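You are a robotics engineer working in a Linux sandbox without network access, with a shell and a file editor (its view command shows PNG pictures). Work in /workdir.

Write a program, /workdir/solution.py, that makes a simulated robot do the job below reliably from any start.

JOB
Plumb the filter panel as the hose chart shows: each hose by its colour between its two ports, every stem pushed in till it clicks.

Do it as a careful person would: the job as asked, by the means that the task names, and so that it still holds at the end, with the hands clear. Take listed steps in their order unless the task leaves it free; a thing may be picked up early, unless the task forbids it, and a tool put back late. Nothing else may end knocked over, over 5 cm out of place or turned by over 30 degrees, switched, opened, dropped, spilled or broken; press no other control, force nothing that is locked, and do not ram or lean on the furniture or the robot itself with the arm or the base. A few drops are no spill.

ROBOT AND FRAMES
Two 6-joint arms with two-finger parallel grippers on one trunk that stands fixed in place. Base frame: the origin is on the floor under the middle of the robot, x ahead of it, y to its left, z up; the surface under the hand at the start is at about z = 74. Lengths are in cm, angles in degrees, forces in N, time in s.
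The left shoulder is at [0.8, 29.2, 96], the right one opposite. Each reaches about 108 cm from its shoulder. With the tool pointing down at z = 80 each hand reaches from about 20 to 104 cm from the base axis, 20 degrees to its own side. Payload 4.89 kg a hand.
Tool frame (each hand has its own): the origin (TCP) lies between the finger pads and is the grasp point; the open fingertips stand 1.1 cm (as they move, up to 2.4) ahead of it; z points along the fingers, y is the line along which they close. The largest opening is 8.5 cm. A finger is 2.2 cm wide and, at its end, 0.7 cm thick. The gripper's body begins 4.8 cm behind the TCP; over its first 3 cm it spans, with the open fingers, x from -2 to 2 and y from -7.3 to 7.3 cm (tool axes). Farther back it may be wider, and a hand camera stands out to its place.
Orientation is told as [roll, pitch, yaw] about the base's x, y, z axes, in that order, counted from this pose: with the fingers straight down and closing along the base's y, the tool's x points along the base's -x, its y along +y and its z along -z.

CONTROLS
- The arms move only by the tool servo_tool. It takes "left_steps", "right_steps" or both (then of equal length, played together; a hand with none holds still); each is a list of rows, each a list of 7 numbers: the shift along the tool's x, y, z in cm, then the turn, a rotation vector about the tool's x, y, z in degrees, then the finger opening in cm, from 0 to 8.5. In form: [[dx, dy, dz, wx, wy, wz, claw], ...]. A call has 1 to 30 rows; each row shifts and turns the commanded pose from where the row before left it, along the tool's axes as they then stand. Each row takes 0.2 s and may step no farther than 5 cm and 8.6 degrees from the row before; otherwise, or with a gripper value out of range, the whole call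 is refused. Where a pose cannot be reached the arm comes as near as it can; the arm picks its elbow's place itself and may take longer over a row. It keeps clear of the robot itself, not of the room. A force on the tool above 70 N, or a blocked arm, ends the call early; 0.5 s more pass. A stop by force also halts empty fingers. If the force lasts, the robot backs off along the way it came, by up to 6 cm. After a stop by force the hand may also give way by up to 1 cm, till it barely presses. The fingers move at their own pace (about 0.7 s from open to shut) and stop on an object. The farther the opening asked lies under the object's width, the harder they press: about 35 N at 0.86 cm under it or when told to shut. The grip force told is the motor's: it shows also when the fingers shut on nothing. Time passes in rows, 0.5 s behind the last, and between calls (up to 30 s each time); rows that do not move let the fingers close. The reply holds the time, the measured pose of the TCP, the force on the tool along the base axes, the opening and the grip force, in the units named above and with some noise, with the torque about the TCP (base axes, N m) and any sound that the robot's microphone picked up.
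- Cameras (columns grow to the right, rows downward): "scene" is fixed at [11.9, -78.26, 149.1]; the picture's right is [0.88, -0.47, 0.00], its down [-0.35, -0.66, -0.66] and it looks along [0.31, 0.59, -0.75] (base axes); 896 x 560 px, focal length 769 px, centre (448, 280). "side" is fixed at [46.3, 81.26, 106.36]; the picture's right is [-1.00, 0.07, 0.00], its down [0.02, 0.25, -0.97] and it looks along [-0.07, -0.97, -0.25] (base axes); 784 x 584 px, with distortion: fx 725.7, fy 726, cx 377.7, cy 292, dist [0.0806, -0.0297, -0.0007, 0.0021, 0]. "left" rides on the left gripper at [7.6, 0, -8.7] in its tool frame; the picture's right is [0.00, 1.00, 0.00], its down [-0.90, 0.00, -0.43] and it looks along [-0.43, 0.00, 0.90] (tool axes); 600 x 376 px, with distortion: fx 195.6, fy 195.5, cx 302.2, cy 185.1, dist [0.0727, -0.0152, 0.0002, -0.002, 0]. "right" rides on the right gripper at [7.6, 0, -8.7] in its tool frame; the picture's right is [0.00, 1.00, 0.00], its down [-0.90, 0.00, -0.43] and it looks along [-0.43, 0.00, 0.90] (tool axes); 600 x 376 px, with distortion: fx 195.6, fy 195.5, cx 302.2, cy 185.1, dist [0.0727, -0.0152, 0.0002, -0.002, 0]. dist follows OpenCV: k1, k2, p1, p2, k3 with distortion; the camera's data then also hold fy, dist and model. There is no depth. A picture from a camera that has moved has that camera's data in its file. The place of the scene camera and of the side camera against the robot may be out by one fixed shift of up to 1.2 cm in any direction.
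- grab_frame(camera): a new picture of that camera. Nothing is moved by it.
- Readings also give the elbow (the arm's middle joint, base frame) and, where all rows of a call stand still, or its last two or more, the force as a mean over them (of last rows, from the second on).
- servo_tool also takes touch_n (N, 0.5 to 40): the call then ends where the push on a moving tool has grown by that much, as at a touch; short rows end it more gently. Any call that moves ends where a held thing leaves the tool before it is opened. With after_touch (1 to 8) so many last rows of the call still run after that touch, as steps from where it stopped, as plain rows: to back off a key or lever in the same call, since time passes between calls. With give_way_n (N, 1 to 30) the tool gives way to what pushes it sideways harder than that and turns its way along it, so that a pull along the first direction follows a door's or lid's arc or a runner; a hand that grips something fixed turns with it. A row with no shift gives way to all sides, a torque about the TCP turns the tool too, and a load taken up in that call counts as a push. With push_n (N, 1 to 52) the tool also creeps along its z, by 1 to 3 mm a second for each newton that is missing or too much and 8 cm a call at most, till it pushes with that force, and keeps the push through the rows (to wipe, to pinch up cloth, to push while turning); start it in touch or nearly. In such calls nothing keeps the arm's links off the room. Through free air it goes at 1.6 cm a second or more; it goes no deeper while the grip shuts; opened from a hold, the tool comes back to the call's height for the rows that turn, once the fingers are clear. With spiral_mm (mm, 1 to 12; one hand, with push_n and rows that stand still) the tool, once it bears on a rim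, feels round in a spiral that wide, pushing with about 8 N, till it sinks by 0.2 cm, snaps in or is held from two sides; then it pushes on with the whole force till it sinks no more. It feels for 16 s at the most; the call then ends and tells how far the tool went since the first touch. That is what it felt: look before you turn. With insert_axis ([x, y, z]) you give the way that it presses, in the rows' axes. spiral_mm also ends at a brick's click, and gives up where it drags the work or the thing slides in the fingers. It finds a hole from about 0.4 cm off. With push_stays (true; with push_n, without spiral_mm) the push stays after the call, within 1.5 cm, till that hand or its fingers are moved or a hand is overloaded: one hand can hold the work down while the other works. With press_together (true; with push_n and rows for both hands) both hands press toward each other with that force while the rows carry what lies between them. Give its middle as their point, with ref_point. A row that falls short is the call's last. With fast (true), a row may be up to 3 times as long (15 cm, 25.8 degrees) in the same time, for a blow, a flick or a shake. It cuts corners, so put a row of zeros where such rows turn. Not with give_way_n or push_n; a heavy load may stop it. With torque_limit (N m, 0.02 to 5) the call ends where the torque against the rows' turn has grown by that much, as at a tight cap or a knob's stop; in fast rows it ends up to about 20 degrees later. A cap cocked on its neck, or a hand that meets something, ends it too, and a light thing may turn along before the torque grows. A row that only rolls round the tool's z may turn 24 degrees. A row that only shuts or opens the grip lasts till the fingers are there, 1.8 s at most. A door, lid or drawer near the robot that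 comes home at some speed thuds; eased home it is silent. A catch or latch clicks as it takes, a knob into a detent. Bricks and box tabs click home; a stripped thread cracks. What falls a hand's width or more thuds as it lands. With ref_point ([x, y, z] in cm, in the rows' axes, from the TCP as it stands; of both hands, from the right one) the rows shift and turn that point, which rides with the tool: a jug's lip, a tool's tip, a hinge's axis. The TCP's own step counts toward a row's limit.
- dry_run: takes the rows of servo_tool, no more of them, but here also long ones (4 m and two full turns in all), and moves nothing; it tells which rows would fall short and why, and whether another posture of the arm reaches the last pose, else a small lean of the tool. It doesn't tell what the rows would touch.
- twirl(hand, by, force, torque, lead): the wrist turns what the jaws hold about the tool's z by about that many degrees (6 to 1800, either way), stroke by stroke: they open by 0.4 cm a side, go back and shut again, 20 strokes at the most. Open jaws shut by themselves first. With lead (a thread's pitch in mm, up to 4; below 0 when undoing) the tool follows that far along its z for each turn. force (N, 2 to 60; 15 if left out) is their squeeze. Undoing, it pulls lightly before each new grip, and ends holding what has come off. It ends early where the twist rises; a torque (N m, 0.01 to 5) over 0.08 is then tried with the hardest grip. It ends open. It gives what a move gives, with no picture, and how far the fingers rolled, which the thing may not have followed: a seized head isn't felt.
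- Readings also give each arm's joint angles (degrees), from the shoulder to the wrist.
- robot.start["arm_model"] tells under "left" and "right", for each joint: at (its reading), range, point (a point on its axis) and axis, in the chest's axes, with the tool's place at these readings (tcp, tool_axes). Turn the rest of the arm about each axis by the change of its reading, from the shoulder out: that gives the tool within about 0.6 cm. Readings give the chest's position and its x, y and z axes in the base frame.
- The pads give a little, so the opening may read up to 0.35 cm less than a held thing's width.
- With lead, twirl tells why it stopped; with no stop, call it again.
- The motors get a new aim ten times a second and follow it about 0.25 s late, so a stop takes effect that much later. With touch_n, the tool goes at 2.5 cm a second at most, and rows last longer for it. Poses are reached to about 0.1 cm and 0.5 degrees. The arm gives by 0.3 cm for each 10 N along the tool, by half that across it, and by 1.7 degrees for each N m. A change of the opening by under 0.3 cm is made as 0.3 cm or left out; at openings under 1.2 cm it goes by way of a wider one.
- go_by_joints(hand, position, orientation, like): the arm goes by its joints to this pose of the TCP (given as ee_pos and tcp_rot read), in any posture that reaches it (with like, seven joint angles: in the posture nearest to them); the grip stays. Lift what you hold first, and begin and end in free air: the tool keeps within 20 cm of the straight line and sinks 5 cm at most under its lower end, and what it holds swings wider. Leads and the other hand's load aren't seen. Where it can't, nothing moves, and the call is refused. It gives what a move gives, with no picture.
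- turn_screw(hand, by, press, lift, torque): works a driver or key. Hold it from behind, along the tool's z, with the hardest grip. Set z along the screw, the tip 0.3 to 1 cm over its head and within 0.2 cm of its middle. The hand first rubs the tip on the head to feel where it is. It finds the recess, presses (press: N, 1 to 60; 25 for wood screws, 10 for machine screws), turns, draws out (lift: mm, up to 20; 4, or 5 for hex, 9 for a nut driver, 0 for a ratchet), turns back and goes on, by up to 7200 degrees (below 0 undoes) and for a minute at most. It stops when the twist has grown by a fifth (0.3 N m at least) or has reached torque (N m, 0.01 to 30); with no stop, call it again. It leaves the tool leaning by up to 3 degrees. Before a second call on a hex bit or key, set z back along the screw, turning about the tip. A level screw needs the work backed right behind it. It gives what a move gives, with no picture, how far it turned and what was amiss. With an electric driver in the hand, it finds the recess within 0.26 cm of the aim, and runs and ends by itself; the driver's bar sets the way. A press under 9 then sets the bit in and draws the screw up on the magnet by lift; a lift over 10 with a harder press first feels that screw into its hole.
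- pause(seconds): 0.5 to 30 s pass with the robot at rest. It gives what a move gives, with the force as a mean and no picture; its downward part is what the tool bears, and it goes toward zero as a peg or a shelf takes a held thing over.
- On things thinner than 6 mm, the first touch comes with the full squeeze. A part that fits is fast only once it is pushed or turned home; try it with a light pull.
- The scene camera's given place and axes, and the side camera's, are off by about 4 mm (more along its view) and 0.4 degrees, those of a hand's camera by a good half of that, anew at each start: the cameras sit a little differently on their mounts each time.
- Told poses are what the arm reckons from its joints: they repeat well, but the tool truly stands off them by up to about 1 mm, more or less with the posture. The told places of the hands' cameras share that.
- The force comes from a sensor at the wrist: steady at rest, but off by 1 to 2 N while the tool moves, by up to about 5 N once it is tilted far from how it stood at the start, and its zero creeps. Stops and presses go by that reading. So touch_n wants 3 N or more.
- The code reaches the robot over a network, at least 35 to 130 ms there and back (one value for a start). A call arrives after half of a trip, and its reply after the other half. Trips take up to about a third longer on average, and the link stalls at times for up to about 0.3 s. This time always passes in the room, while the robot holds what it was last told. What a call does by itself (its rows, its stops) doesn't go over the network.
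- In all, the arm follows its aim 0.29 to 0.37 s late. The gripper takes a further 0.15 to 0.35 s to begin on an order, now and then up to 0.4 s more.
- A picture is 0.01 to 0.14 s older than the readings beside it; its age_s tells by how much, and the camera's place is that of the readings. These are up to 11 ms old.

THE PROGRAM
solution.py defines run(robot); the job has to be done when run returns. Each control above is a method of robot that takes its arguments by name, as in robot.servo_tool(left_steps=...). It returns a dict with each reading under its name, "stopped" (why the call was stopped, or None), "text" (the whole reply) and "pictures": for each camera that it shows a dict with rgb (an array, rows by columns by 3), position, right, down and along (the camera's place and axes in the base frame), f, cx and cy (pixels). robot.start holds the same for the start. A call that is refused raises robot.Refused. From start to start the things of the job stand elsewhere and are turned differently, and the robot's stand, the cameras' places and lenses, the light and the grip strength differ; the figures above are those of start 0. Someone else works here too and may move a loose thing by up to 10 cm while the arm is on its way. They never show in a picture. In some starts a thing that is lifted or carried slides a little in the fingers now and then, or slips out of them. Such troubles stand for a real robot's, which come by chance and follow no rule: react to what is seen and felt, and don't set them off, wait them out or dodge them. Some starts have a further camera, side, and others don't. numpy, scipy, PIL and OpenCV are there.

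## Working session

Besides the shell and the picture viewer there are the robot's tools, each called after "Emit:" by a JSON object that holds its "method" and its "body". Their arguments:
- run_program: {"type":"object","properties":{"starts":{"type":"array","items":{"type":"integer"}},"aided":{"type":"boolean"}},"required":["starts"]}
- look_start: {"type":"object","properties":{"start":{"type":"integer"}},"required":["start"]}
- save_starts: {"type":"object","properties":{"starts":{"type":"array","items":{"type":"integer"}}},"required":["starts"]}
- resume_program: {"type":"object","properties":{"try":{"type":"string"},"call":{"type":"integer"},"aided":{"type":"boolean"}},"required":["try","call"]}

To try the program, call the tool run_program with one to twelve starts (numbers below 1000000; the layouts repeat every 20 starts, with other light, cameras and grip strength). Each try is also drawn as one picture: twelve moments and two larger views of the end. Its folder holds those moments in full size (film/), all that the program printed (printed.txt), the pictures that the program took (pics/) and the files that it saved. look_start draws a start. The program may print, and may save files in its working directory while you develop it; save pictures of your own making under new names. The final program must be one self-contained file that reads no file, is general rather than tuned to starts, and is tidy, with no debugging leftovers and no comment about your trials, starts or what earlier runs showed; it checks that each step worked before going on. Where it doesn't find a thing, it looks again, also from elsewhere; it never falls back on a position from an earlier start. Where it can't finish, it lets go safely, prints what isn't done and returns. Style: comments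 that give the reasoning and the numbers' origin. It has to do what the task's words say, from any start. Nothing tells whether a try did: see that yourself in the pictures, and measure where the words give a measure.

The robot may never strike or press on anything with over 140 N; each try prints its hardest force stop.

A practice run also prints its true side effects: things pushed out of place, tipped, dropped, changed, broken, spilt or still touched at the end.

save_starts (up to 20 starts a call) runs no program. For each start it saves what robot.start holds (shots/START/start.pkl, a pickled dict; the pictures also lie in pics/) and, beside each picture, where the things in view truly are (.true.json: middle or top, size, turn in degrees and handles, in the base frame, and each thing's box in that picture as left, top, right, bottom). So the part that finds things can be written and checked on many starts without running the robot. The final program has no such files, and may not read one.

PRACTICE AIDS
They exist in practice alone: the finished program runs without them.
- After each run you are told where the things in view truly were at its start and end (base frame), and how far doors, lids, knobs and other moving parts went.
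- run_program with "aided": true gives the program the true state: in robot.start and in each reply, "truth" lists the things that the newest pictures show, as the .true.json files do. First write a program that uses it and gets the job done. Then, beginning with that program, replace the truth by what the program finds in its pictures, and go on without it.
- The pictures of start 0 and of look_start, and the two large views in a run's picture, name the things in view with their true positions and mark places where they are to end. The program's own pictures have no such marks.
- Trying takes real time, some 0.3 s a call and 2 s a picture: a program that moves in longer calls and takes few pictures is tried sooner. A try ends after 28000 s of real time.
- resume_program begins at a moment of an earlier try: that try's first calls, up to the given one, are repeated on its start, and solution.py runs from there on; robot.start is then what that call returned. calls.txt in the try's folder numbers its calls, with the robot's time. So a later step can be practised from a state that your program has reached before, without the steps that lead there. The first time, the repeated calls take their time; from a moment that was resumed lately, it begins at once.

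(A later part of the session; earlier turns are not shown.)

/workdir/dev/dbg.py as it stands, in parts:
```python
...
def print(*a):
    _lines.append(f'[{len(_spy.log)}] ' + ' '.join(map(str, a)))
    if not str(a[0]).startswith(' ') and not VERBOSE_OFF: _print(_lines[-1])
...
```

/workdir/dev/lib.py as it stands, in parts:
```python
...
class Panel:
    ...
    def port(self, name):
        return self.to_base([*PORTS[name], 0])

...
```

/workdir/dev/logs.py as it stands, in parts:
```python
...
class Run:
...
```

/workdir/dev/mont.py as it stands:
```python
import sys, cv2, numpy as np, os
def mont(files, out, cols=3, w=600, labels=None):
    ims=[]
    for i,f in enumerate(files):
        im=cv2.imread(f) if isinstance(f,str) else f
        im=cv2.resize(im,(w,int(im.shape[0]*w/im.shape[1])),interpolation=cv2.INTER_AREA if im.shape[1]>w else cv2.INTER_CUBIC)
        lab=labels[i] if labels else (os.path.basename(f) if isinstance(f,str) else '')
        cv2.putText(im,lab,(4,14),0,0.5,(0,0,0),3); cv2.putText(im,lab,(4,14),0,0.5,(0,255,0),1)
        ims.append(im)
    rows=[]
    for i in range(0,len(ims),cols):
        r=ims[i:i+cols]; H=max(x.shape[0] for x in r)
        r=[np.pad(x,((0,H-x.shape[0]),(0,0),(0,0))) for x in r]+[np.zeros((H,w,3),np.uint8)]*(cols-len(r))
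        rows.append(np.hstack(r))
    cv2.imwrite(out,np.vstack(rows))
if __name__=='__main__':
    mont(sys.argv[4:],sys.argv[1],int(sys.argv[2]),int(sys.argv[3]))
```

```bash
cd /workdir && grep -v "review\|   panel\|lean\|   found" runs/054_start104/lines.txt | cut -c1-150 | awk '/##/{n++} n>=3' | grep -v " tap \| rim \| feel " | head -220
```

```text
[93]  ## yellow hose SEDIMENT OUT - CARBON IN True 172
[111]  survey 1 [('yellow', 2, 0.0), ('yellow', 2, 1.0), ('yellow', 1, 0.1)]
[111]  first 3 36 left [73.1 24.  74.8] 3.0 CARBON IN 36 -1.0 33.0
[115]    pick [73.   23.9  74.75] [-0.74 -0.68  0.  ]
[133]    push [ 0.03 -0.01 -1.68] snap
[135]  ## yellow hose SEDIMENT OUT - CARBON IN True 238
[144]    cands [(0.58, 0.42, [0.2, -0.3, -0.2]), (-0.03, 0.48, [-1.0, 4.3, 0.6]), (-0.13, 0.47, [-0.4, 5.6, -0.2]), (0.03, 0.47, [0.5, 1.9, 0.2])]
[144]  hanging right 2 0.58 [65.96 -2.04 79.75]
[144]  second 9 (array([ -4., -47., 144.]), np.float64(45.000000000000014))
[148]    cands [(0.67, 0.67, [-0.0, -0.0, -0.1]), (0.68, 0.68, [-0.0, -0.0, -0.1]), (0.17, 0.41, [-2.8, 0.7, 3.2]), (0.2, 0.35, [-4.8, 3.0, 4.0])]
[148]  final [65.93 -2.06 79.65] [-0.14  0.13 -0.98]
[155]    seen -0.13
[161]    push [ 0.04  0.08 -1.65] snap
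[163]  ## yellow hose CARBON OUT - PUMP IN True 297
[183]  survey 1 [('yellow', 2, 0.0), ('yellow', 2, 0.0)]
[183]  first 2 35 left [60.7 11.8 76.1] 3.0 CARBON OUT 36 1.0 33.0
[187]    pick [60.74 11.9  76.2 ] [-0.71 -0.69  0.15]
[192] yellow hose CARBON OUT - PUMP IN: there is no way to CARBON OUT
[196]    lay [18.6 29.1 -4.7] [ 0. 57. 93.]
[202]  ## yellow hose CARBON OUT - PUMP IN False 346
[217]  ## yellow hose CARBON OUT - PUMP IN True 362
[235]  survey 1 [('yellow', 2, 0.0), ('yellow', 2, 0.0)]
[235]  first 2 39 left [80.4 19.1 74.8] 3.0 CARBON OUT 36 1.0 33.0
[239]    pick [80.4  19.06 74.75] [ 0.03 -1.    0.  ]
[257]    push [ 0.21  0.08 -1.7 ] snap
[259]  ## yellow hose CARBON OUT - PUMP IN True 430
[266]    cands [(0.62, 0.75, [-0.6, -0.3, -0.1]), (0.62, 0.75, [-0.6, -0.3, -0.1]), (-0.11, 0.48, [-0.7, -2.5, 3.2]), (-0.09, 0.48, [4.3, -2.1, 0.4])]
[266]  hanging left 2 0.62 [50.63  4.31 79.8 ]
[266]  second 12 (array([ -3., -46., -38.]), np.float64(75.00000000000001))
[270]    cands [(0.63, 0.7, [0.1, 0.0, -0.0]), (0.63, 0.7, [0.1, 0.0, -0.0]), (0.12, 0.4, [5.7, 2.6, 1.3]), (0.11, 0.36, [0.0, -2.1, 3.2])]
[270]  final [50.69  4.32 79.8 ] [ 0.16 -0.12 -0.98]
[277]    seen -0.06
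[283]    push [ 0.   -0.01 -1.59] snap
[285]  ## yellow hose PUMP OUT - MEMBRANE IN True 480
[303]  survey 1 [('yellow', 2, 0.0)]
[303]  first 1 50 left [62.6 25.7 74.8] 2.2 MEMBRANE IN 37 -1.0 33.0
[307]    pick [62.53 25.68 74.75] [-0.5  -0.87  0.  ]
[323]    push [ 0.08  0.03 -1.65] snap
[325]  ## yellow hose PUMP OUT - MEMBRANE IN True 536
[334]    cands [(0.63, 0.48, [0.4, 0.2, 0.1]), (0.04, 0.65, [-2.8, 0.9, 2.9]), (0.16, 0.55, [2.0, 1.8, -1.0]), (-0.02, 0.49, [-2.2, -2.5, 2.3])]
[334]  hanging right 2 0.63 [ 64.36 -13.41  79.95]
[334]  second 7 (array([ -1., -46., 135.]), np.float64(29.999999999999986))
[337]    cands [(0.7, 0.62, [0.1, 0.1, -0.1]), (0.7, 0.62, [0.1, 0.1, -0.1]), (0.22, 0.49, [-3.2, 0.7, 2.8]), (0.33, 0.41, [1.6, 1.6, -1.1])]
[337]  final [ 64.43 -13.36  79.89] [-0.09  0.14 -0.99]
[344]    seen -0.1
[350]    push [ 0.09  0.06 -1.66] snap
[352]  ## blue hose PURE - METER IN True 592
[370]  survey -1 [('blue', 2, 0.9), ('blue', 2, 0.4), ('black', 2, 0.0)]
[370]  shift right blue [ 60.9 -41.2  74.3] 0.3 90 2.2 4
[380]    lay [ -1.9 -41.9  -4.8] [  0.   0. 127.]
[384]  ## blue hose PURE - METER IN True 641
[403]  survey -1 [('blue', 2, 1.0), ('blue', 2, 0.4), ('black', 2, 0.0)]
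[403]  shift right blue [ 45.3 -40.9  74.8] 0.7 55 2.2 4
[407]    pick [ 45.32 -40.94  74.75] [-0.69  0.72  0.  ]
[414]    lay [  8.4 -37.5  -4.4] [   0.   35. -122.]
[418]  ## blue hose PURE - METER IN True 689
[436]  survey -1 [('blue', 2, 1.0), ('blue', 2, 1.0), ('black', 2, 0.0)]
[436]  shift right blue [ 59.8 -40.8  74.7] 0.7 55 3.0 4
[440]    pick [ 59.79 -40.78  74.75] [0.29 0.96 0.  ]
[447]    lay [ 11.1 -33.8  -4.4] [   0.   35. -121.]
[451]  ## blue hose PURE - METER IN True 728
[469]  survey -1 [('blue', 2, 0.0), ('blue', 2, 0.7), ('black', 2, 0.6)]
[469]  first 3 29 right [ 48.4 -34.   74.8] 3.0 METER IN 51 -1.0 33.0
[473]    pick [ 48.39 -33.99  74.75] [-0.62  0.79  0.  ]
[489]    push [ 0.03  0.08 -1.64] snap
[491]  ## blue hose PURE - METER IN True 786
[499]    cands [(0.91, 0.9, [0.3, 0.3, -0.1]), (0.91, 0.91, [0.3, 0.3, -0.1]), (0.11, 0.52, [-3.6, 0.1, 3.2]), (0.11, 0.4, [-1.6, 2.8, 1.2])]
[499]  hanging right 2 0.91 [ 63.84 -18.69  79.82]
[499]  second 7 (array([ -1., -48., 151.]), np.float64(29.999999999999993))
[503]    cands [(0.82, 0.83, [-0.0, -0.1, 0.0]), (0.82, 0.83, [-0.0, -0.0, 0.0]), (0.25, 0.34, [1.5, 1.5, -1.5])]
[503]  final [ 63.8  -18.73  79.83] [-0.17  0.13 -0.98]
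[510]    seen 0.01
[516]    push [ 0.02  0.03 -1.6 ] snap
[518]  ## blue hose METER OUT - TANK True 843
[536]  survey -1 [('blue', 2, 0.2), ('black', 2, 1.0)]
[536]  shift right blue [ 63.2 -48.4  74.4] 0.3 90 2.2 4
[546]    lay [  5.9 -37.1  -4.8] [  0.   0. -98.]
[550]  ## blue hose METER OUT - TANK True 911
[568]  survey -1 [('blue', 2, 0.0), ('black', 2, 0.0)]
[568]  spread [ 58.4 -40.6  76.4   0.    0.   74.8]
[574]  ## blue hose METER OUT - TANK True 965
[592]  survey -1 [('blue', 2, 0.0), ('black', 2, 0.0)]
[592]  shift right blue [ 38.2 -30.   74.3] 0.3 90 2.2 0
[602]    lay [ -6.  -41.4  -4.8] [ 0.  0. 79.]
[606]  ## blue hose METER OUT - TANK True 1030
[624]  survey -1 [('blue', 2, 1.0), ('black', 2, 0.0)]
[624]  shift right blue [ 44.7 -46.5  74.9] 0.3 90 2.2 4
[634]    lay [ -4.  -44.2  -4.8] [  0.   0. -85.]
[638]  ## blue hose METER OUT - TANK True 1076
[656]  survey -1 [('blue', 2, 1.0), ('black', 2, 0.0)]
[656]  shift right blue [ 44.8 -48.6  74.3] 0.3 90 2.2 4
[666]    lay [ -7.  -44.2  -4.8] [ 0.  0. 75.]
[670]  ## blue hose METER OUT - TANK True 1121
[688]  survey -1 [('black', 2, 0.0), ('blue', 2, 1.0)]
[688]  shift right blue [ 45.5 -41.   75.3] 0.3 90 2.2 4
[694] blue hose METER OUT - TANK: the fingers are 0.0 cm apart instead of 0.6
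[697]  ## blue hose METER OUT - TANK False 1155
[712]  ## blue hose METER OUT - TANK True 1170
[730]  survey 0 [('black', 1, 0.0)]
[748]  survey -1 [('black', 2, 0.0), ('blue', 2, 1.0)]
[748]  spread [  44.7  -46.4   76.4    0.     0.  -129.9]
[754]  ## blue hose METER OUT - TANK True 1242
[772]  survey -1 [('blue', 2, 0.0), ('black', 2, 0.0)]
[772]  first 2 26 right [ 46.5 -34.9  74.8] 3.0 TANK 66 1.0 33.0
[776]    pick [ 46.49 -34.88  74.75] [0.23 0.97 0.  ]
[795]    push [-0.    0.07 -1.83] snap
[797]  ## blue hose METER OUT - TANK True 1314
[804]    cands [(0.34, 0.12, [-0.3, -0.3, -0.0]), (0.1, 0.64, [2.7, 3.7, 2.6]), (0.12, 0.59, [4.2, 0.5, -0.2]), (0.1, 0.56, [4.2, 5.8, 1.3])]
[804]  hanging right 2 0.34 [ 57.44 -22.2   79.9 ]
[807]    cands [(0.26, 0.1, [-0.3, -0.3, -0.0]), (0.47, 0.63, [4.5, -0.5, 0.5]), (0.35, 0.41, [4.3, 6.0, 1.2]), (0.19, 0.38, [1.2, 5.2, 0.1])]
[807]  hanging right 3 0.47 [ 62.22 -22.39  80.36]
[810]    cands [(0.2, 0.05, [-0.3, -0.3, -0.1]), (0.39, 0.5, [4.5, -0.6, 0.5]), (-0.06, 0.38, [2.5, 4.5, 2.3]), (0.2, 0.37, [5.5, 5.1, 0.7])]
[810]  hanging right 4 0.39 [ 62.23 -22.51  80.44]
[824]  traced 4 [ 61.6 -22.1  81.6] [ 0.4   0.3  -0.86]
[830]    cands [(0.43, 0.15, [0.4, -0.2, 0.1]), (0.47, 0.57, [0.6, -0.4, -1.1])]
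[830]  strayed 10 0.47 [ 62.21 -22.52  80.46]
[830]  second 29 (array([ -2., -26., 167.]), np.float64(14.999999999999998))
[830]  rehang right 9.2 [ 57.2 -22.2  93.8 -13.  -55.   10. ] [ 49.4 -20.3  94.8 -13.  -55.   10. ]
[839]  ## blue hose METER OUT - TANK True 1396
[846]    cands [(0.33, 0.04, [-0.0, -0.1, 0.0]), (0.58, 0.8, [4.7, -3.8, 4.0]), (0.17, 0.59, [4.7, 6.0, 1.1]), (0.04, 0.56, [4.1, -0.0, 0.7])]
[846]  hanging right 2 0.58 [ 62.4  -25.76  83.85]
[850]    cands [(0.26, 0.09, [-0.2, -0.3, 0.1]), (0.52, 0.77, [4.6, -3.8, 4.0]), (0.38, 0.5, [3.5, -0.5, 1.3]), (0.34, 0.43, [4.6, 5.9, 1.2])]
[850]  hanging right 3 0.52 [ 62.35 -25.79  83.88]
[854]    cands [(0.17, 0.06, [-0.2, -0.4, 0.2]), (0.57, 0.79, [4.6, -3.8, 3.9])]
[854]  hanging right 4 0.57 [ 62.35 -25.77  83.84]
[866]  traced 4 [ 66.7 -10.9 105.5] [-0.25  0.78  0.57]
[872]    cands [(0.08, -0.17, [-0.1, 0.2, 0.1])]
[872]  strayed 10 0.08 [ 66.55 -10.72 105.61]
[872] blue hose METER OUT - TANK: the hanging plug is not to be seen
[874]  ## blue hose METER OUT - TANK False 1451
[889]  ## blue hose METER OUT - TANK True 1467
[896]    cands [(0.29, 0.06, [-0.2, -0.3, 0.1]), (0.24, 0.77, [2.7, 3.9, 2.4]), (0.54, 0.74, [4.1, -4.2, 3.9]), (0.22, 0.63, [4.8, 0.4, 0.2])]
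[896]  hanging right 2 0.54 [ 61.83 -26.11  83.84]
[899]    cands [(0.26, 0.08, [-0.3, -0.3, 0.3]), (0.47, 0.68, [4.6, -3.8, 4.0]), (0.41, 0.54, [3.6, -0.5, 1.2]), (0.3, 0.44, [6.1, 1.2, -0.7])]
[899]  hanging right 3 0.47 [ 62.3  -25.79  83.91]
[903]    cands [(0.19, 0.07, [-0.3, -0.3, 0.3]), (0.54, 0.75, [4.6, -3.8, 3.9])]
[903]  hanging right 4 0.54 [ 62.33 -25.78  83.84]
[915]  traced 4 [ 67.2 -10.7 106.4] [-0.04  0.8   0.6 ]
[921]    cands [(0.07, -0.17, [-0.1, 0.1, 0.0])]
[921]  strayed 10 0.07 [ 67.16 -10.64 106.44]
[921] blue hose METER OUT - TANK: the hanging plug is not to be seen
[923]  ## blue hose METER OUT - TANK False 1521
[938]  ## blue hose METER OUT - TANK True 1537
[945]    cands [(0.28, 0.06, [-0.2, -0.2, -0.0]), (0.24, 0.77, [2.7, 4.0, 2.4]), (0.48, 0.63, [4.1, -4.0, 4.3]), (0.21, 0.61, [4.9, 0.5, 0.3])]
[945]  hanging right 2 0.48 [ 61.87 -25.97  84.17]
[948]    cands [(0.26, 0.08, [-0.3, -0.3, 0.2]), (0.47, 0.69, [4.6, -3.8, 4.0]), (0.02, 0.42, [3.5, -0.4, 1.4]), (-0.18, 0.38, [4.1, -5.0, -3.7])]
[948]  hanging right 3 0.47 [ 62.28 -25.79  83.9 ]
[952]    cands [(0.19, 0.06, [-0.3, -0.3, 0.2]), (0.53, 0.72, [4.6, -3.8, 4.0])]
[952]  hanging right 4 0.53 [ 62.32 -25.78  83.85]
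[964]  traced 4 [ 67.2 -10.9 106.3] [-0.08  0.7   0.71]
[970]    cands [(0.06, -0.18, [-0.2, 0.2, 0.0])]
[970]  strayed 10 0.06 [ 66.97 -10.66 106.35]
[970] blue hose METER OUT - TANK: the hanging plug is not to be seen
[972]  ## blue hose METER OUT - TANK False 1591
[987]  ## blue hose METER OUT - TANK True 1607
[994]    cands [(0.28, 0.06, [-0.1, -0.2, 0.0]), (0.24, 0.66, [4.9, 0.6, 0.3]), (0.5, 0.65, [4.2, -4.0, 4.2]), (0.16, 0.6, [2.6, 3.7, 2.5])]
[994]  hanging right 2 0.5 [ 61.9  -25.98  84.13]
[997]    cands [(0.28, 0.11, [-0.3, -0.3, 0.2]), (0.49, 0.7, [4.6, -3.8, 4.0]), (0.41, 0.55, [3.6, -0.4, 1.2]), (0.28, 0.39, [4.5, 2.7, 3.1])]
[997]  hanging right 3 0.49 [ 62.28 -25.81  83.88]
[1001]    cands [(0.21, 0.09, [-0.3, -0.2, 0.1]), (0.54, 0.73, [4.6, -3.8, 3.9]), (0.26, 0.32, [4.5, 2.7, 3.1])]
[1001]  hanging right 4 0.54 [ 62.31 -25.8   83.82]
[1013]  traced 4 [ 67.1 -10.9 105.8] [-0.03  0.8   0.6 ]
[1019]    cands [(0.04, -0.2, [-0.2, 0.1, 0.1])]
[1019]  strayed 10 0.04 [ 66.85 -10.75 105.95]
[1019] blue hose METER OUT - TANK: the hanging plug is not to be seen
[1021]  ## blue hose METER OUT - TANK False 1658
[1036]  ## blue hose METER OUT - TANK True 1674
[1043]    cands [(0.29, 0.06, [-0.2, -0.2, -0.0]), (0.52, 0.71, [4.2, -4.0, 4.2]), (0.15, 0.6, [2.6, 3.8, 2.5]), (0.2, 0.58, [5.0, 0.6, 0.1])]
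[1043]  hanging right 2 0.52 [ 61.93 -25.96  84.07]
[1046]    cands [(0.3, 0.12, [-0.2, -0.3, 0.1]), (0.48, 0.69, [4.6, -3.8, 4.0]), (0.04, 0.45, [3.5, -0.4, 1.4]), (0.32, 0.37, [4.5, 2.7, 3.1])]
[1046]  hanging right 3 0.48 [ 62.28 -25.8   83.86]
[1050]    cands [(0.21, 0.09, [-0.3, -0.3, 0.1]), (0.55, 0.76, [4.6, -3.8, 3.9]), (0.26, 0.31, [4.5, 2.7, 3.1])]
[1050]  hanging right 4 0.55 [ 62.31 -25.79  83.8 ]
[1062]  traced 4 [ 67.2 -13.7 107.6] [0.63 0.49 0.6 ]
[1068]    cands [(0.1, -0.08, [-0.4, -0.2, -0.1])]
[1068]  strayed 10 0.1 [ 66.79 -13.84 107.52]
[1068] blue hose METER OUT - TANK: the hanging plug is not to be seen
[1070]  ## blue hose METER OUT - TANK False 1726
[1085]  ## blue hose METER OUT - TANK True 1741
[1094]    cands [(0.18, 0.01, [-0.2, 0.0, 0.0]), (0.16, 0.61, [5.5, 0.0, -0.9]), (0.44, 0.54, [4.4, -3.9, 4.2]), (-0.08, 0.43, [1.0, -1.8, 3.3])]
[1094]  hanging left 2 0.44 [ 62.15 -25.84  84.05]
[1097]    cands [(0.15, 0.02, [-0.2, 0.2, -0.1]), (0.51, 0.69, [4.6, -3.9, 3.9]), (0.27, 0.43, [5.5, 0.0, -1.0])]
[1097]  hanging left 3 0.51 [ 62.35 -25.84  83.79]
[1100]    cands [(0.2, -0.0, [-0.2, 0.2, -0.1]), (0.48, 0.62, [4.7, -3.8, 3.9]), (0.15, 0.32, [5.5, 0.0, -1.0]), (0.23, 0.31, [1.8, 5.7, 4.0])]
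[1100]  hanging left 4 0.48 [ 62.41 -25.81  83.84]
[1113]  traced 4 [ 50.9 -13.8 102.5] [-0.54  0.82  0.19]
[1119]    cands [(0.32, 0.26, [0.1, -0.1, -0.3])]
[1119]  strayed 10 0.32 [ 50.92 -13.81 102.23]
[1119]  second 999 False
[1119]  rehang left 2.4 [ 52.3 -16.1 102.   19.5 -28.6 -64. ] [ 55.9 -22.8 103.   19.5 -28.6 -64. ]
[1125] blue hose METER OUT - TANK: the fingers are 0.0 cm apart instead of 0.6
[1127]  ## blue hose METER OUT - TANK False 1818
[1142]  ## blue hose METER OUT - TANK True 1835
[1150]    cands [(0.31, 0.08, [-0.4, 0.4, 0.1]), (0.14, 0.66, [4.6, 5.9, 0.7]), (0.14, 0.54, [6.6, 1.6, -1.1]), (0.01, 0.53, [5.0, 3.3, 0.4])]
[1150]  hanging left 2 0.31 [ 57.36 -21.57  79.97]
[1153]    cands [(0.21, 0.07, [-0.3, 0.3, -0.0]), (0.56, 0.73, [4.6, -3.8, 4.0]), (0.34, 0.47, [4.7, 6.0, 0.6]), (0.28, 0.36, [4.7, 0.2, -0.4])]
[1153]  hanging left 3 0.56 [ 62.41 -25.76  83.89]
[1156]    cands [(0.19, 0.06, [-0.3, 0.4, 0.0]), (0.54, 0.79, [4.6, -3.8, 3.9]), (0.11, 0.37, [-0.6, 4.2, 3.8]), (0.28, 0.32, [5.9, 5.6, 0.6])]
[1156]  hanging left 4 0.54 [ 62.42 -25.76  83.82]
[1168]  traced 4 [ 61.7 -23.   85.8] [ 0.4   0.2  -0.89]
[1174]    cands [(0.48, 0.18, [-0.2, 0.1, -0.2]), (0.47, 0.65, [0.7, -2.8, -2.0])]
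[1174]  strayed 10 0.48 [ 61.51 -22.93  85.64]
[1174]  second 999 False
[1174]  rehang right 7.7 [ 61.5 -25.7  93.8   1.2 -64.5 123.5] [ 54.4 -23.3  94.8   1.2 -64.5 123.5]
[1185]  ## blue hose METER OUT - TANK True 1919
[1194]    cands [(0.18, -0.01, [-0.2, 0.1, 0.0]), (0.52, 0.73, [4.3, -3.9, 4.0]), (0.14, 0.56, [5.4, 0.0, -0.7]), (0.1, 0.49, [2.4, 4.0, 2.4])]
[1194]  hanging left 2 0.52 [ 62.02 -25.91  83.92]
[1197]    cands [(0.12, 0.01, [-0.2, 0.2, -0.0]), (0.53, 0.73, [4.2, -3.9, 4.0]), (0.25, 0.38, [5.4, -0.0, -0.7])]
[1197]  hanging left 3 0.53 [ 62.   -25.92  83.9 ]
[1200]    cands [(0.14, -0.07, [-0.2, 0.0, 0.0]), (0.49, 0.66, [4.3, -3.9, 4.1]), (0.25, 0.35, [1.7, 5.7, 4.0])]
[1200]  hanging left 4 0.49 [ 62.03 -25.85  83.98]
[1213]  traced 4 [ 49.9 -14.3 103. ] [-0.73  0.67 -0.12]
[1219]    cands [(0.37, 0.17, [-0.2, -0.1, 0.2])]
[1219]  strayed 10 0.37 [ 49.71 -14.39 103.21]
[1219]  second 999 False
[1219]  rehang right 3.2 [ 53.7 -18.8 103.3  25.7  22.6 -48. ] [ 58.4 -24.9 104.3  25.7  22.6 -48. ]
[1227] blue hose METER OUT - TANK: the fingers are 0.0 cm apart instead of 0.6
[1229]  ## black hose WASTE - DRAIN False 1996
[1244]  ## black hose WASTE - DRAIN True 2016
[1262]  survey -1 [('black', 2, 0.0)]
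```

```bash
cd /workdir/dev && python3 - <<'EOF'
from logs import *
r=Run('054_start104'); print(r.P.port('TANK'),r.P.port('METER OUT'),r.P.port('METER IN'),r.P.port('DRAIN'))
es=[e for e in r.pics if 772<e['n']<=866]
print([(e['n'],e['chain'][-22:]) for e in es])
pick=[e for e in es if e['n'] in ()] 
sel=es[0:3]+es[3:7][::2]+es[7:11]+es[-4:-1]
mont([e['file'] for e in sel],'../v/a.png',3,600,[str(e['n']) for e in sel])
EOF
```

```text
[ 60.4  -23.21  81.25] [ 50.25 -15.55  81.25] [ 61.32 -17.28  81.25] [ 49.33 -21.48  81.25]
[(776, '/pick/look_closer/look'), (779, 'k/take/check_hold/look'), (781, 'st_end/check_hold/look'), (784, 'first_end/seat/look'), (801, 'anging/look_round/look'), (804, 'anging/look_round/look'), (807, 'anging/look_round/look'), (810, 'anging/look_round/look'), (813, 'ews_of/look_round/look'), (816, 'ews_of/look_round/look'), (820, 'ews_of/look_round/look'), (824, 'ews_of/look_round/look'), (827, 'ews_of/look_round/look'), (830, 'ews_of/look_round/look'), (836, 'g/take/check_hold/look'), (843, 'anging/look_round/look'), (846, 'anging/look_round/look'), (850, 'anging/look_round/look'), (854, 'anging/look_round/look'), (857, 'ews_of/look_round/look'), (860, 'ews_of/look_round/look'), (863, 'ews_of/look_round/look'), (866, 'ews_of/look_round/look')]
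```

View /workdir/v/a.png

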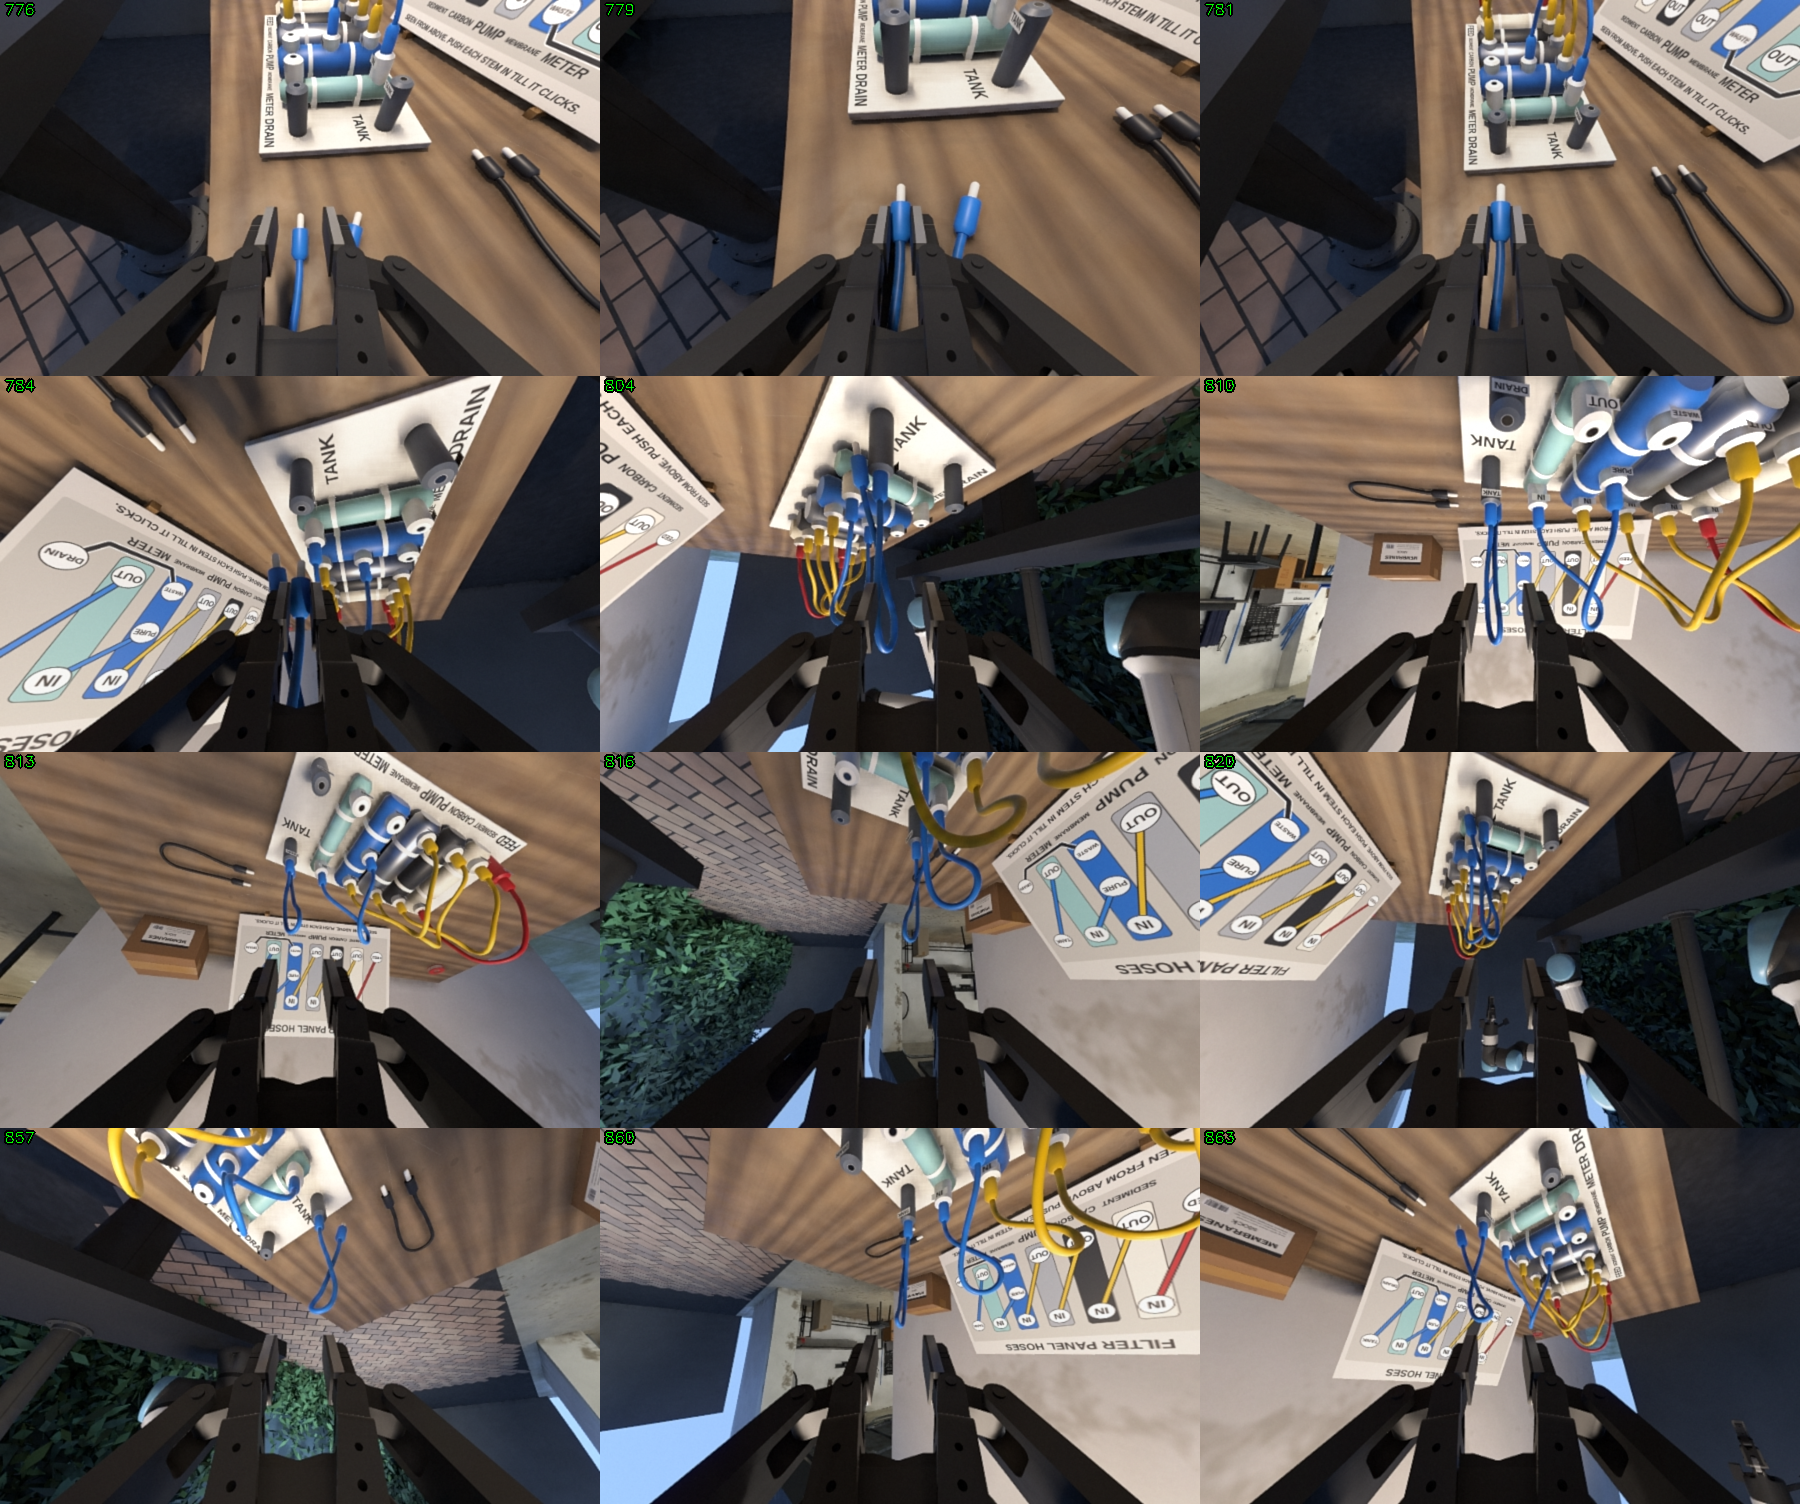

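```bash
cd /workdir && cat src/h_hoses.py; grep -v "review\|   panel\|lean\| tap \| rim \| feel \|cands" runs/054_start101/lines.txt | awk -F'[][]' '$2>=300 && $2<=480' | cut -c1-150
```

```text
# ---------------------------------------------------------------------------------------------------- finding hoses
HALF_STEPS = 24
TRACE_STEP = TUBE_LENGTH / 2 / HALF_STEPS
BEND = 8 + HALF_STEPS                   # the number of the point in the middle of a hose's line


class Hose:
    """A loose hose: its plugs and the middle line of its tube from the first plug's root on. With one plug only, it is
    the half that could be followed from there."""

    def __init__(self, plugs, tube, score):
        self.plugs, self.tube, self.score, self.colour = plugs, tube, score, plugs[0].colour
        ends = [np.linspace(plug.tip, plug.root, 8) for plug in plugs]
        self.line = np.vstack([ends[0], tube] + [end[::-1] for end in ends[1:]])
        radii = [STEM_RADIUS] * 3 + [BODY_RADIUS] * 5
        self.radii = np.array(radii + [TUBE_RADIUS] * len(tube) + radii[::-1] * (len(plugs) - 1))
        self.turning = np.sum(wrapped(np.diff(azimuth(np.diff(tube, axis=0)))))     # to the left, from the first plug
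        self.mouth = np.mean([plug.tip for plug in plugs], 0)                       # the U's open end
        self.forward = unit((self.mouth - self.line[BEND]) * [1, 1, 0])

    def overhang(self, plug):
        """How far the bend would lie on the wrong side of this plug, were the hose stood on it. Some hoses are set askew;
        the weight of such a bend draws the free leg across the held one."""
        aside = np.cross(plug.axis, UP)
        return max(-(self.line[BEND] - plug.root) @ aside * np.sign((self.mouth - plug.tip) @ aside), 0)

    def inside(self, points):
        """How deep the points reach into the U, seen from above."""
        return max(cv2.pointPolygonTest(self.line[:, :2].astype(np.float32), (x, y), True) for x, y, _ in points.tolist())

    def burden(self, hoses):
        """For each point of the line, how likely it is that a hose lies across it. Heights are known to about 0.4 cm."""
        likely = np.zeros(len(self.line))
        for hose in hoses:
            offsets = hose.line - self.line[:, None]
            crossing = np.linalg.norm(offsets[..., :2], axis=-1) < self.radii[:, None] + hose.radii - 0.17
            if hose is self:
                crossing = np.triu(crossing, 15) | np.tril(crossing, -15)
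            elif len(self.plugs) == len(hose.plugs) == 2 and max(self.inside(hose.line), hose.inside(self.line)) < 0.4:
                continue                # they only touch
            likely = np.maximum(likely, np.max(crossing * np.clip(0.6 + offsets[..., 2], 0, 1), 1))
        return likely


def tube_likeness(views, colour, points, directions):
    """Up to 1 where a tube runs through the points in these directions. One view alone cannot vouch for that."""
    total, count = np.zeros(len(points)), np.zeros(len(points))
    for view in views:
        sideways = unit(np.cross(directions, points - view.centre))
        tint = view.sample(view.streaks(colour), points + np.array([0, -0.2, 0.2, -0.65, 0.65])[:, None, None] * sideways)
        seen = view.shows(points)
        total += seen * np.minimum([0.4, 0.3, 0.3, -0.2, -0.2] @ tint, 1)
        count += seen
    return (total + 0.2 * np.maximum(2 - count, 0)) / np.maximum(count, 2)


def trace_tube(views, plug, steps, aloft=None):
    """Follow the tube from a plug's root, by beam search in space. It bends smoothly; a lying one bends mostly sideways,
    and aloft gives its penalty for each height.

    Returns the likely paths, best first, with their last directions and their mean scores."""
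    bends = (-26, -16, -7, 0, 7, 16, 26)
    turns = np.radians([turn for turn in product(bends, (-9, 0, 9) if aloft else bends) if np.hypot(*turn) < 28])
    stiffness = turns ** 2 @ [0.8, 1.5 if aloft else 0.8]
    paths, directions, scores = plug.root[None, None], -plug.axis[None], np.zeros(1)
    for _ in range(steps):
        left = unit(np.cross(UP, directions + [1e-6, 0, 0]))
        directions = unit(directions[:, None] + turns[:, :1] * left[:, None]
                          + turns[:, 1:] * np.cross(directions, left)[:, None]).reshape(-1, 3)
        points = np.repeat(paths[:, -1], len(turns), 0) + TRACE_STEP * directions
        scores = ((scores[:, None] - stiffness).ravel() + tube_likeness(views, plug.colour, points, directions)
                  - (aloft(points[:, 2]) if aloft else 0))
        kept = np.argsort(-scores)[:np.sum(scores > scores.max() - 5)]
        kept = kept[first_in_cell(np.c_[points / 0.35, directions / 0.25][kept], 1)]
        # One branch must not crowd the others out.
        kept = kept[first_in_cell(np.c_[points[:, :2], 2 * directions[:, :2]][kept], 5)][:400]
        paths = np.concatenate([paths[kept // len(turns)], points[kept, None]], 1)
        directions, scores = directions[kept], scores[kept]
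    return paths, directions, scores / steps


def hose_candidates(views, colour, places, table):
    """The hoses of one colour that may lie at some of the places: pairs of plugs whose traces meet head on, and the
    halves traced from clear plugs."""
    def unrest(middles, axes):          # most plugs lie flat on the table, and none lies under it
        height = middles[:, 2] - 0.8 * axes[:, 2] - table - BODY_RADIUS
        return 0.1 * np.abs(height) + 0.5 * np.maximum(-height, 0) + 0.3 * np.abs(axes[:, 2])

    def aloft(z):                       # a tube rests on the table if it can, and is never much above the places
        height = z - table - TUBE_RADIUS
        return 0.05 * np.clip(height, 0, 3) + np.maximum(-height, 0) + 0.2 * np.maximum(z - ceiling, 0)

    ceiling = places[:, 2].max() + 3
    plugs = search_plugs(views, colour, places, heading(np.arange(0., 360, 15)), unrest, 12)
    halves = [(plug, *trace_tube(views, plug, HALF_STEPS, aloft)) for plug in plugs if plug.score > 0.5]
    hoses = [Hose([plug], paths[0], scores[0]) for plug, paths, _, scores in halves
             if plug.score > 0.7 and scores[0] > max(1.22 - plug.score, 0.38)]
    for (plug, paths, directions, scores), (other, others, backward, other_scores) in combinations(halves, 2):
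        miss = (np.linalg.norm(paths[:, None, -1] - others[:, -1], axis=-1)
                + angle_between(directions[:, None], -backward) / 60)
        rating = np.where(miss < 2, (scores[:, None] + other_scores) / 2 - 0.1 * miss, 0)
        i, j = np.unravel_index(rating.argmax(), rating.shape)
        if rating[i, j] > 0.38:
            tube = np.vstack([paths[i, :-1], (paths[i, -1] + others[j, -1]) / 2, others[j, -2::-1]])
            hoses.append(Hose([plug, other], tube, rating[i, j]))
    return hoses


def search_hoses(views, places, table):
    """The hoses at these places. Whole and clear ones come first; one that shares a stem with another, or mostly runs
    along another, is that one or its shadow seen a second time."""
    hoses = []
    for hose in sorted([hose for colour in COLOURS for hose in hose_candidates(views, colour, places, table)],
                       key=lambda hose: -len(hose.plugs) - hose.score - 0.3 * min(plug.score for plug in hose.plugs)):
        tips = [plug.tip for other in hoses for plug in other.plugs]
        if not any(np.linalg.norm(plug.tip - tip) < 1.1 for tip in tips for plug in hose.plugs):
            if not hoses or np.mean(cKDTree(np.vstack([other.line for other in hoses])).query(hose.line)[0] < 0.7) < 0.6:
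                hoses.append(hose)
    return hoses


def tube_end(views, plug, seated):
    """The plug that the tube from this one leads to. seated are the mouths of the ports that have a plug."""
    paths, directions, scores = trace_tube(views, plug, 2 * HALF_STEPS)
    middles = paths[:, -1] + directions * PLUG_LENGTH / 2
    scores += 0.3 * plug_likeness(outline_contrast(views, plug.colour, middles, directions, 0.32))
    best = np.argmax(scores - (cKDTree(seated).query(middles)[0] < 1.5))
    return Plug(plug.colour, middles[best], directions[best])


def search_hanging(views, guess, seated, room):
    """The free plug of a hose that has one end seated, and how sure that is (about 1 in plain view).

    It is nearly always close to the guess, but it may have been pushed aside. A real plug has its tube rising from it.
    seated are the mouths of the ports that have a plug, which must not be mistaken for it."""
    def oddness(middles, axes):
        miss = np.sum(((middles - guess.middle) / [0.8, 0.8, 0.5]) ** 2, -1) + (angle_between(axes, guess.axis) / 8) ** 2
        return 0.25 * miss / (miss + 4) + (ports.query(middles[..., :2])[0] < 1.1)

    def rating(plug):
        # Where the sight lines of two seated plugs cross, there seems to be a third one.
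        bodies = seated + BODY_LENGTH / 2 * UP
        own_views = sum(segment_distance(bodies, view.centre, 2 * plug.body - view.centre).min() > 0.9 for view in views)
        unreal = own_views < 2 or replace(room, standing={}).distance(np.array([plug.tip, plug.body])).min() < -0.3
        return (plug.score + trace_tube(views, plug, 12)[2][0]) / 2 - oddness(plug.middle, plug.axis) - 0.35 * unreal

    ports = cKDTree(seated[:, :2])
    places = np.vstack([level_grid(guess.body + UP * z, (6, 6), 0.25).reshape(-1, 3) for z in np.arange(-3.3, 3.4, 0.3)])
    places = places[ports.query(places[:, :2])[0] > 1.3]
    axes = unit(np.vstack([guess.axis] + [heading(np.arange(0., 360, 45)) * lean + guess.axis for lean in (0.2, 0.45)]))
    plugs = [fit_plug(views, guess, 0.3, 4, oddness), *search_plugs(views, guess.colour, places, axes, oddness, 6)]
    ratings = [rating(plug) for plug in plugs]
    print('   cands', [(round(float(r), 2), round(float(p.score), 2), (p.middle - guess.middle).round(1).tolist()) for r, p in zip(ratings, plugs)][:4])
    return plugs[int(np.argmax(ratings))], max(ratings)
[306]  survey 1 [('yellow', 2, 0.0), ('yellow', 2, 1.0)]
[306]  first 2 37 left [75.4 23.4 74.7] 3.0 CARBON OUT 37 1.0 33.0
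[310]    pick [75.39 23.42 74.71] [-0.12 -0.99  0.  ]
[326]    push [-0.04  0.01 -1.65] snap
[328]  ## yellow hose CARBON OUT - PUMP IN True 531
[335]  hanging left 2 0.62 [47.83  5.07 79.57]
[335]  second 24 (array([ -2., -48., -30.]), np.float64(90.0))
[338]  final [47.82  4.97 79.57] [ 0.17 -0.17 -0.97]
[340] yellow hose CARBON OUT - PUMP IN: the fingers met something on their way
[342]  ## yellow hose CARBON OUT - PUMP IN False 554
[345]    found 0.69 [53.41 -4.51 81.21 -8.68]
[357]  ## yellow hose CARBON OUT - PUMP IN True 571
[364]  hanging left 2 0.6 [47.21  4.99 79.59]
[364]  second 37 (array([-14., -35., -28.]), np.float64(90.00000000000003))
[367]  final [47.29  5.13 79.6 ] [-0.08 -0.1  -0.99]
[369] yellow hose CARBON OUT - PUMP IN: the fingers met something on their way
[371]  ## yellow hose CARBON OUT - PUMP IN False 594
[374]    found 0.66 [53.49 -4.76 81.21 -8.09]
[386]  ## yellow hose CARBON OUT - PUMP IN True 611
[393]  hanging left 2 0.6 [47.92  4.94 79.58]
[393]  second 30 (array([  2., -50., -48.]), np.float64(90.0))
[396]  final [47.88  4.88 79.59] [ 0.16 -0.19 -0.97]
[398] yellow hose CARBON OUT - PUMP IN: the fingers met something on their way
[400]  ## yellow hose CARBON OUT - PUMP IN False 634
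[400] yellow hose CARBON OUT - PUMP IN: the panel was not found
[402]  ## yellow hose CARBON OUT - PUMP IN True 641
[409]  hanging left 2 0.6 [47.66  4.93 79.67]
[409]  second 33 (array([ -9., -45., -17.]), np.float64(90.00000000000003))
[412]  final [47.67  4.97 79.69] [ 0.1  -0.15 -0.98]
[419]    seen -0.06
[425]    push [-0.01  0.03 -1.62] snap
[427]  ## yellow hose PUMP OUT - MEMBRANE IN True 689
[445]  survey 1 [('yellow', 2, 1.0)]
[445]  shift left yellow [54.3 30.5 74.3] 0.3 90 2.2 4
[455]    lay [ 9.1 36.7 -4.8] [   0.    0. -110.]
[459]  ## yellow hose PUMP OUT - MEMBRANE IN True 732
[477]  survey 1 [('yellow', 2, 0.0)]
[477]  first 1 37 left [64.2 20.8 74.8] 3.0 MEMBRANE IN 37 -1.0 33.0
```

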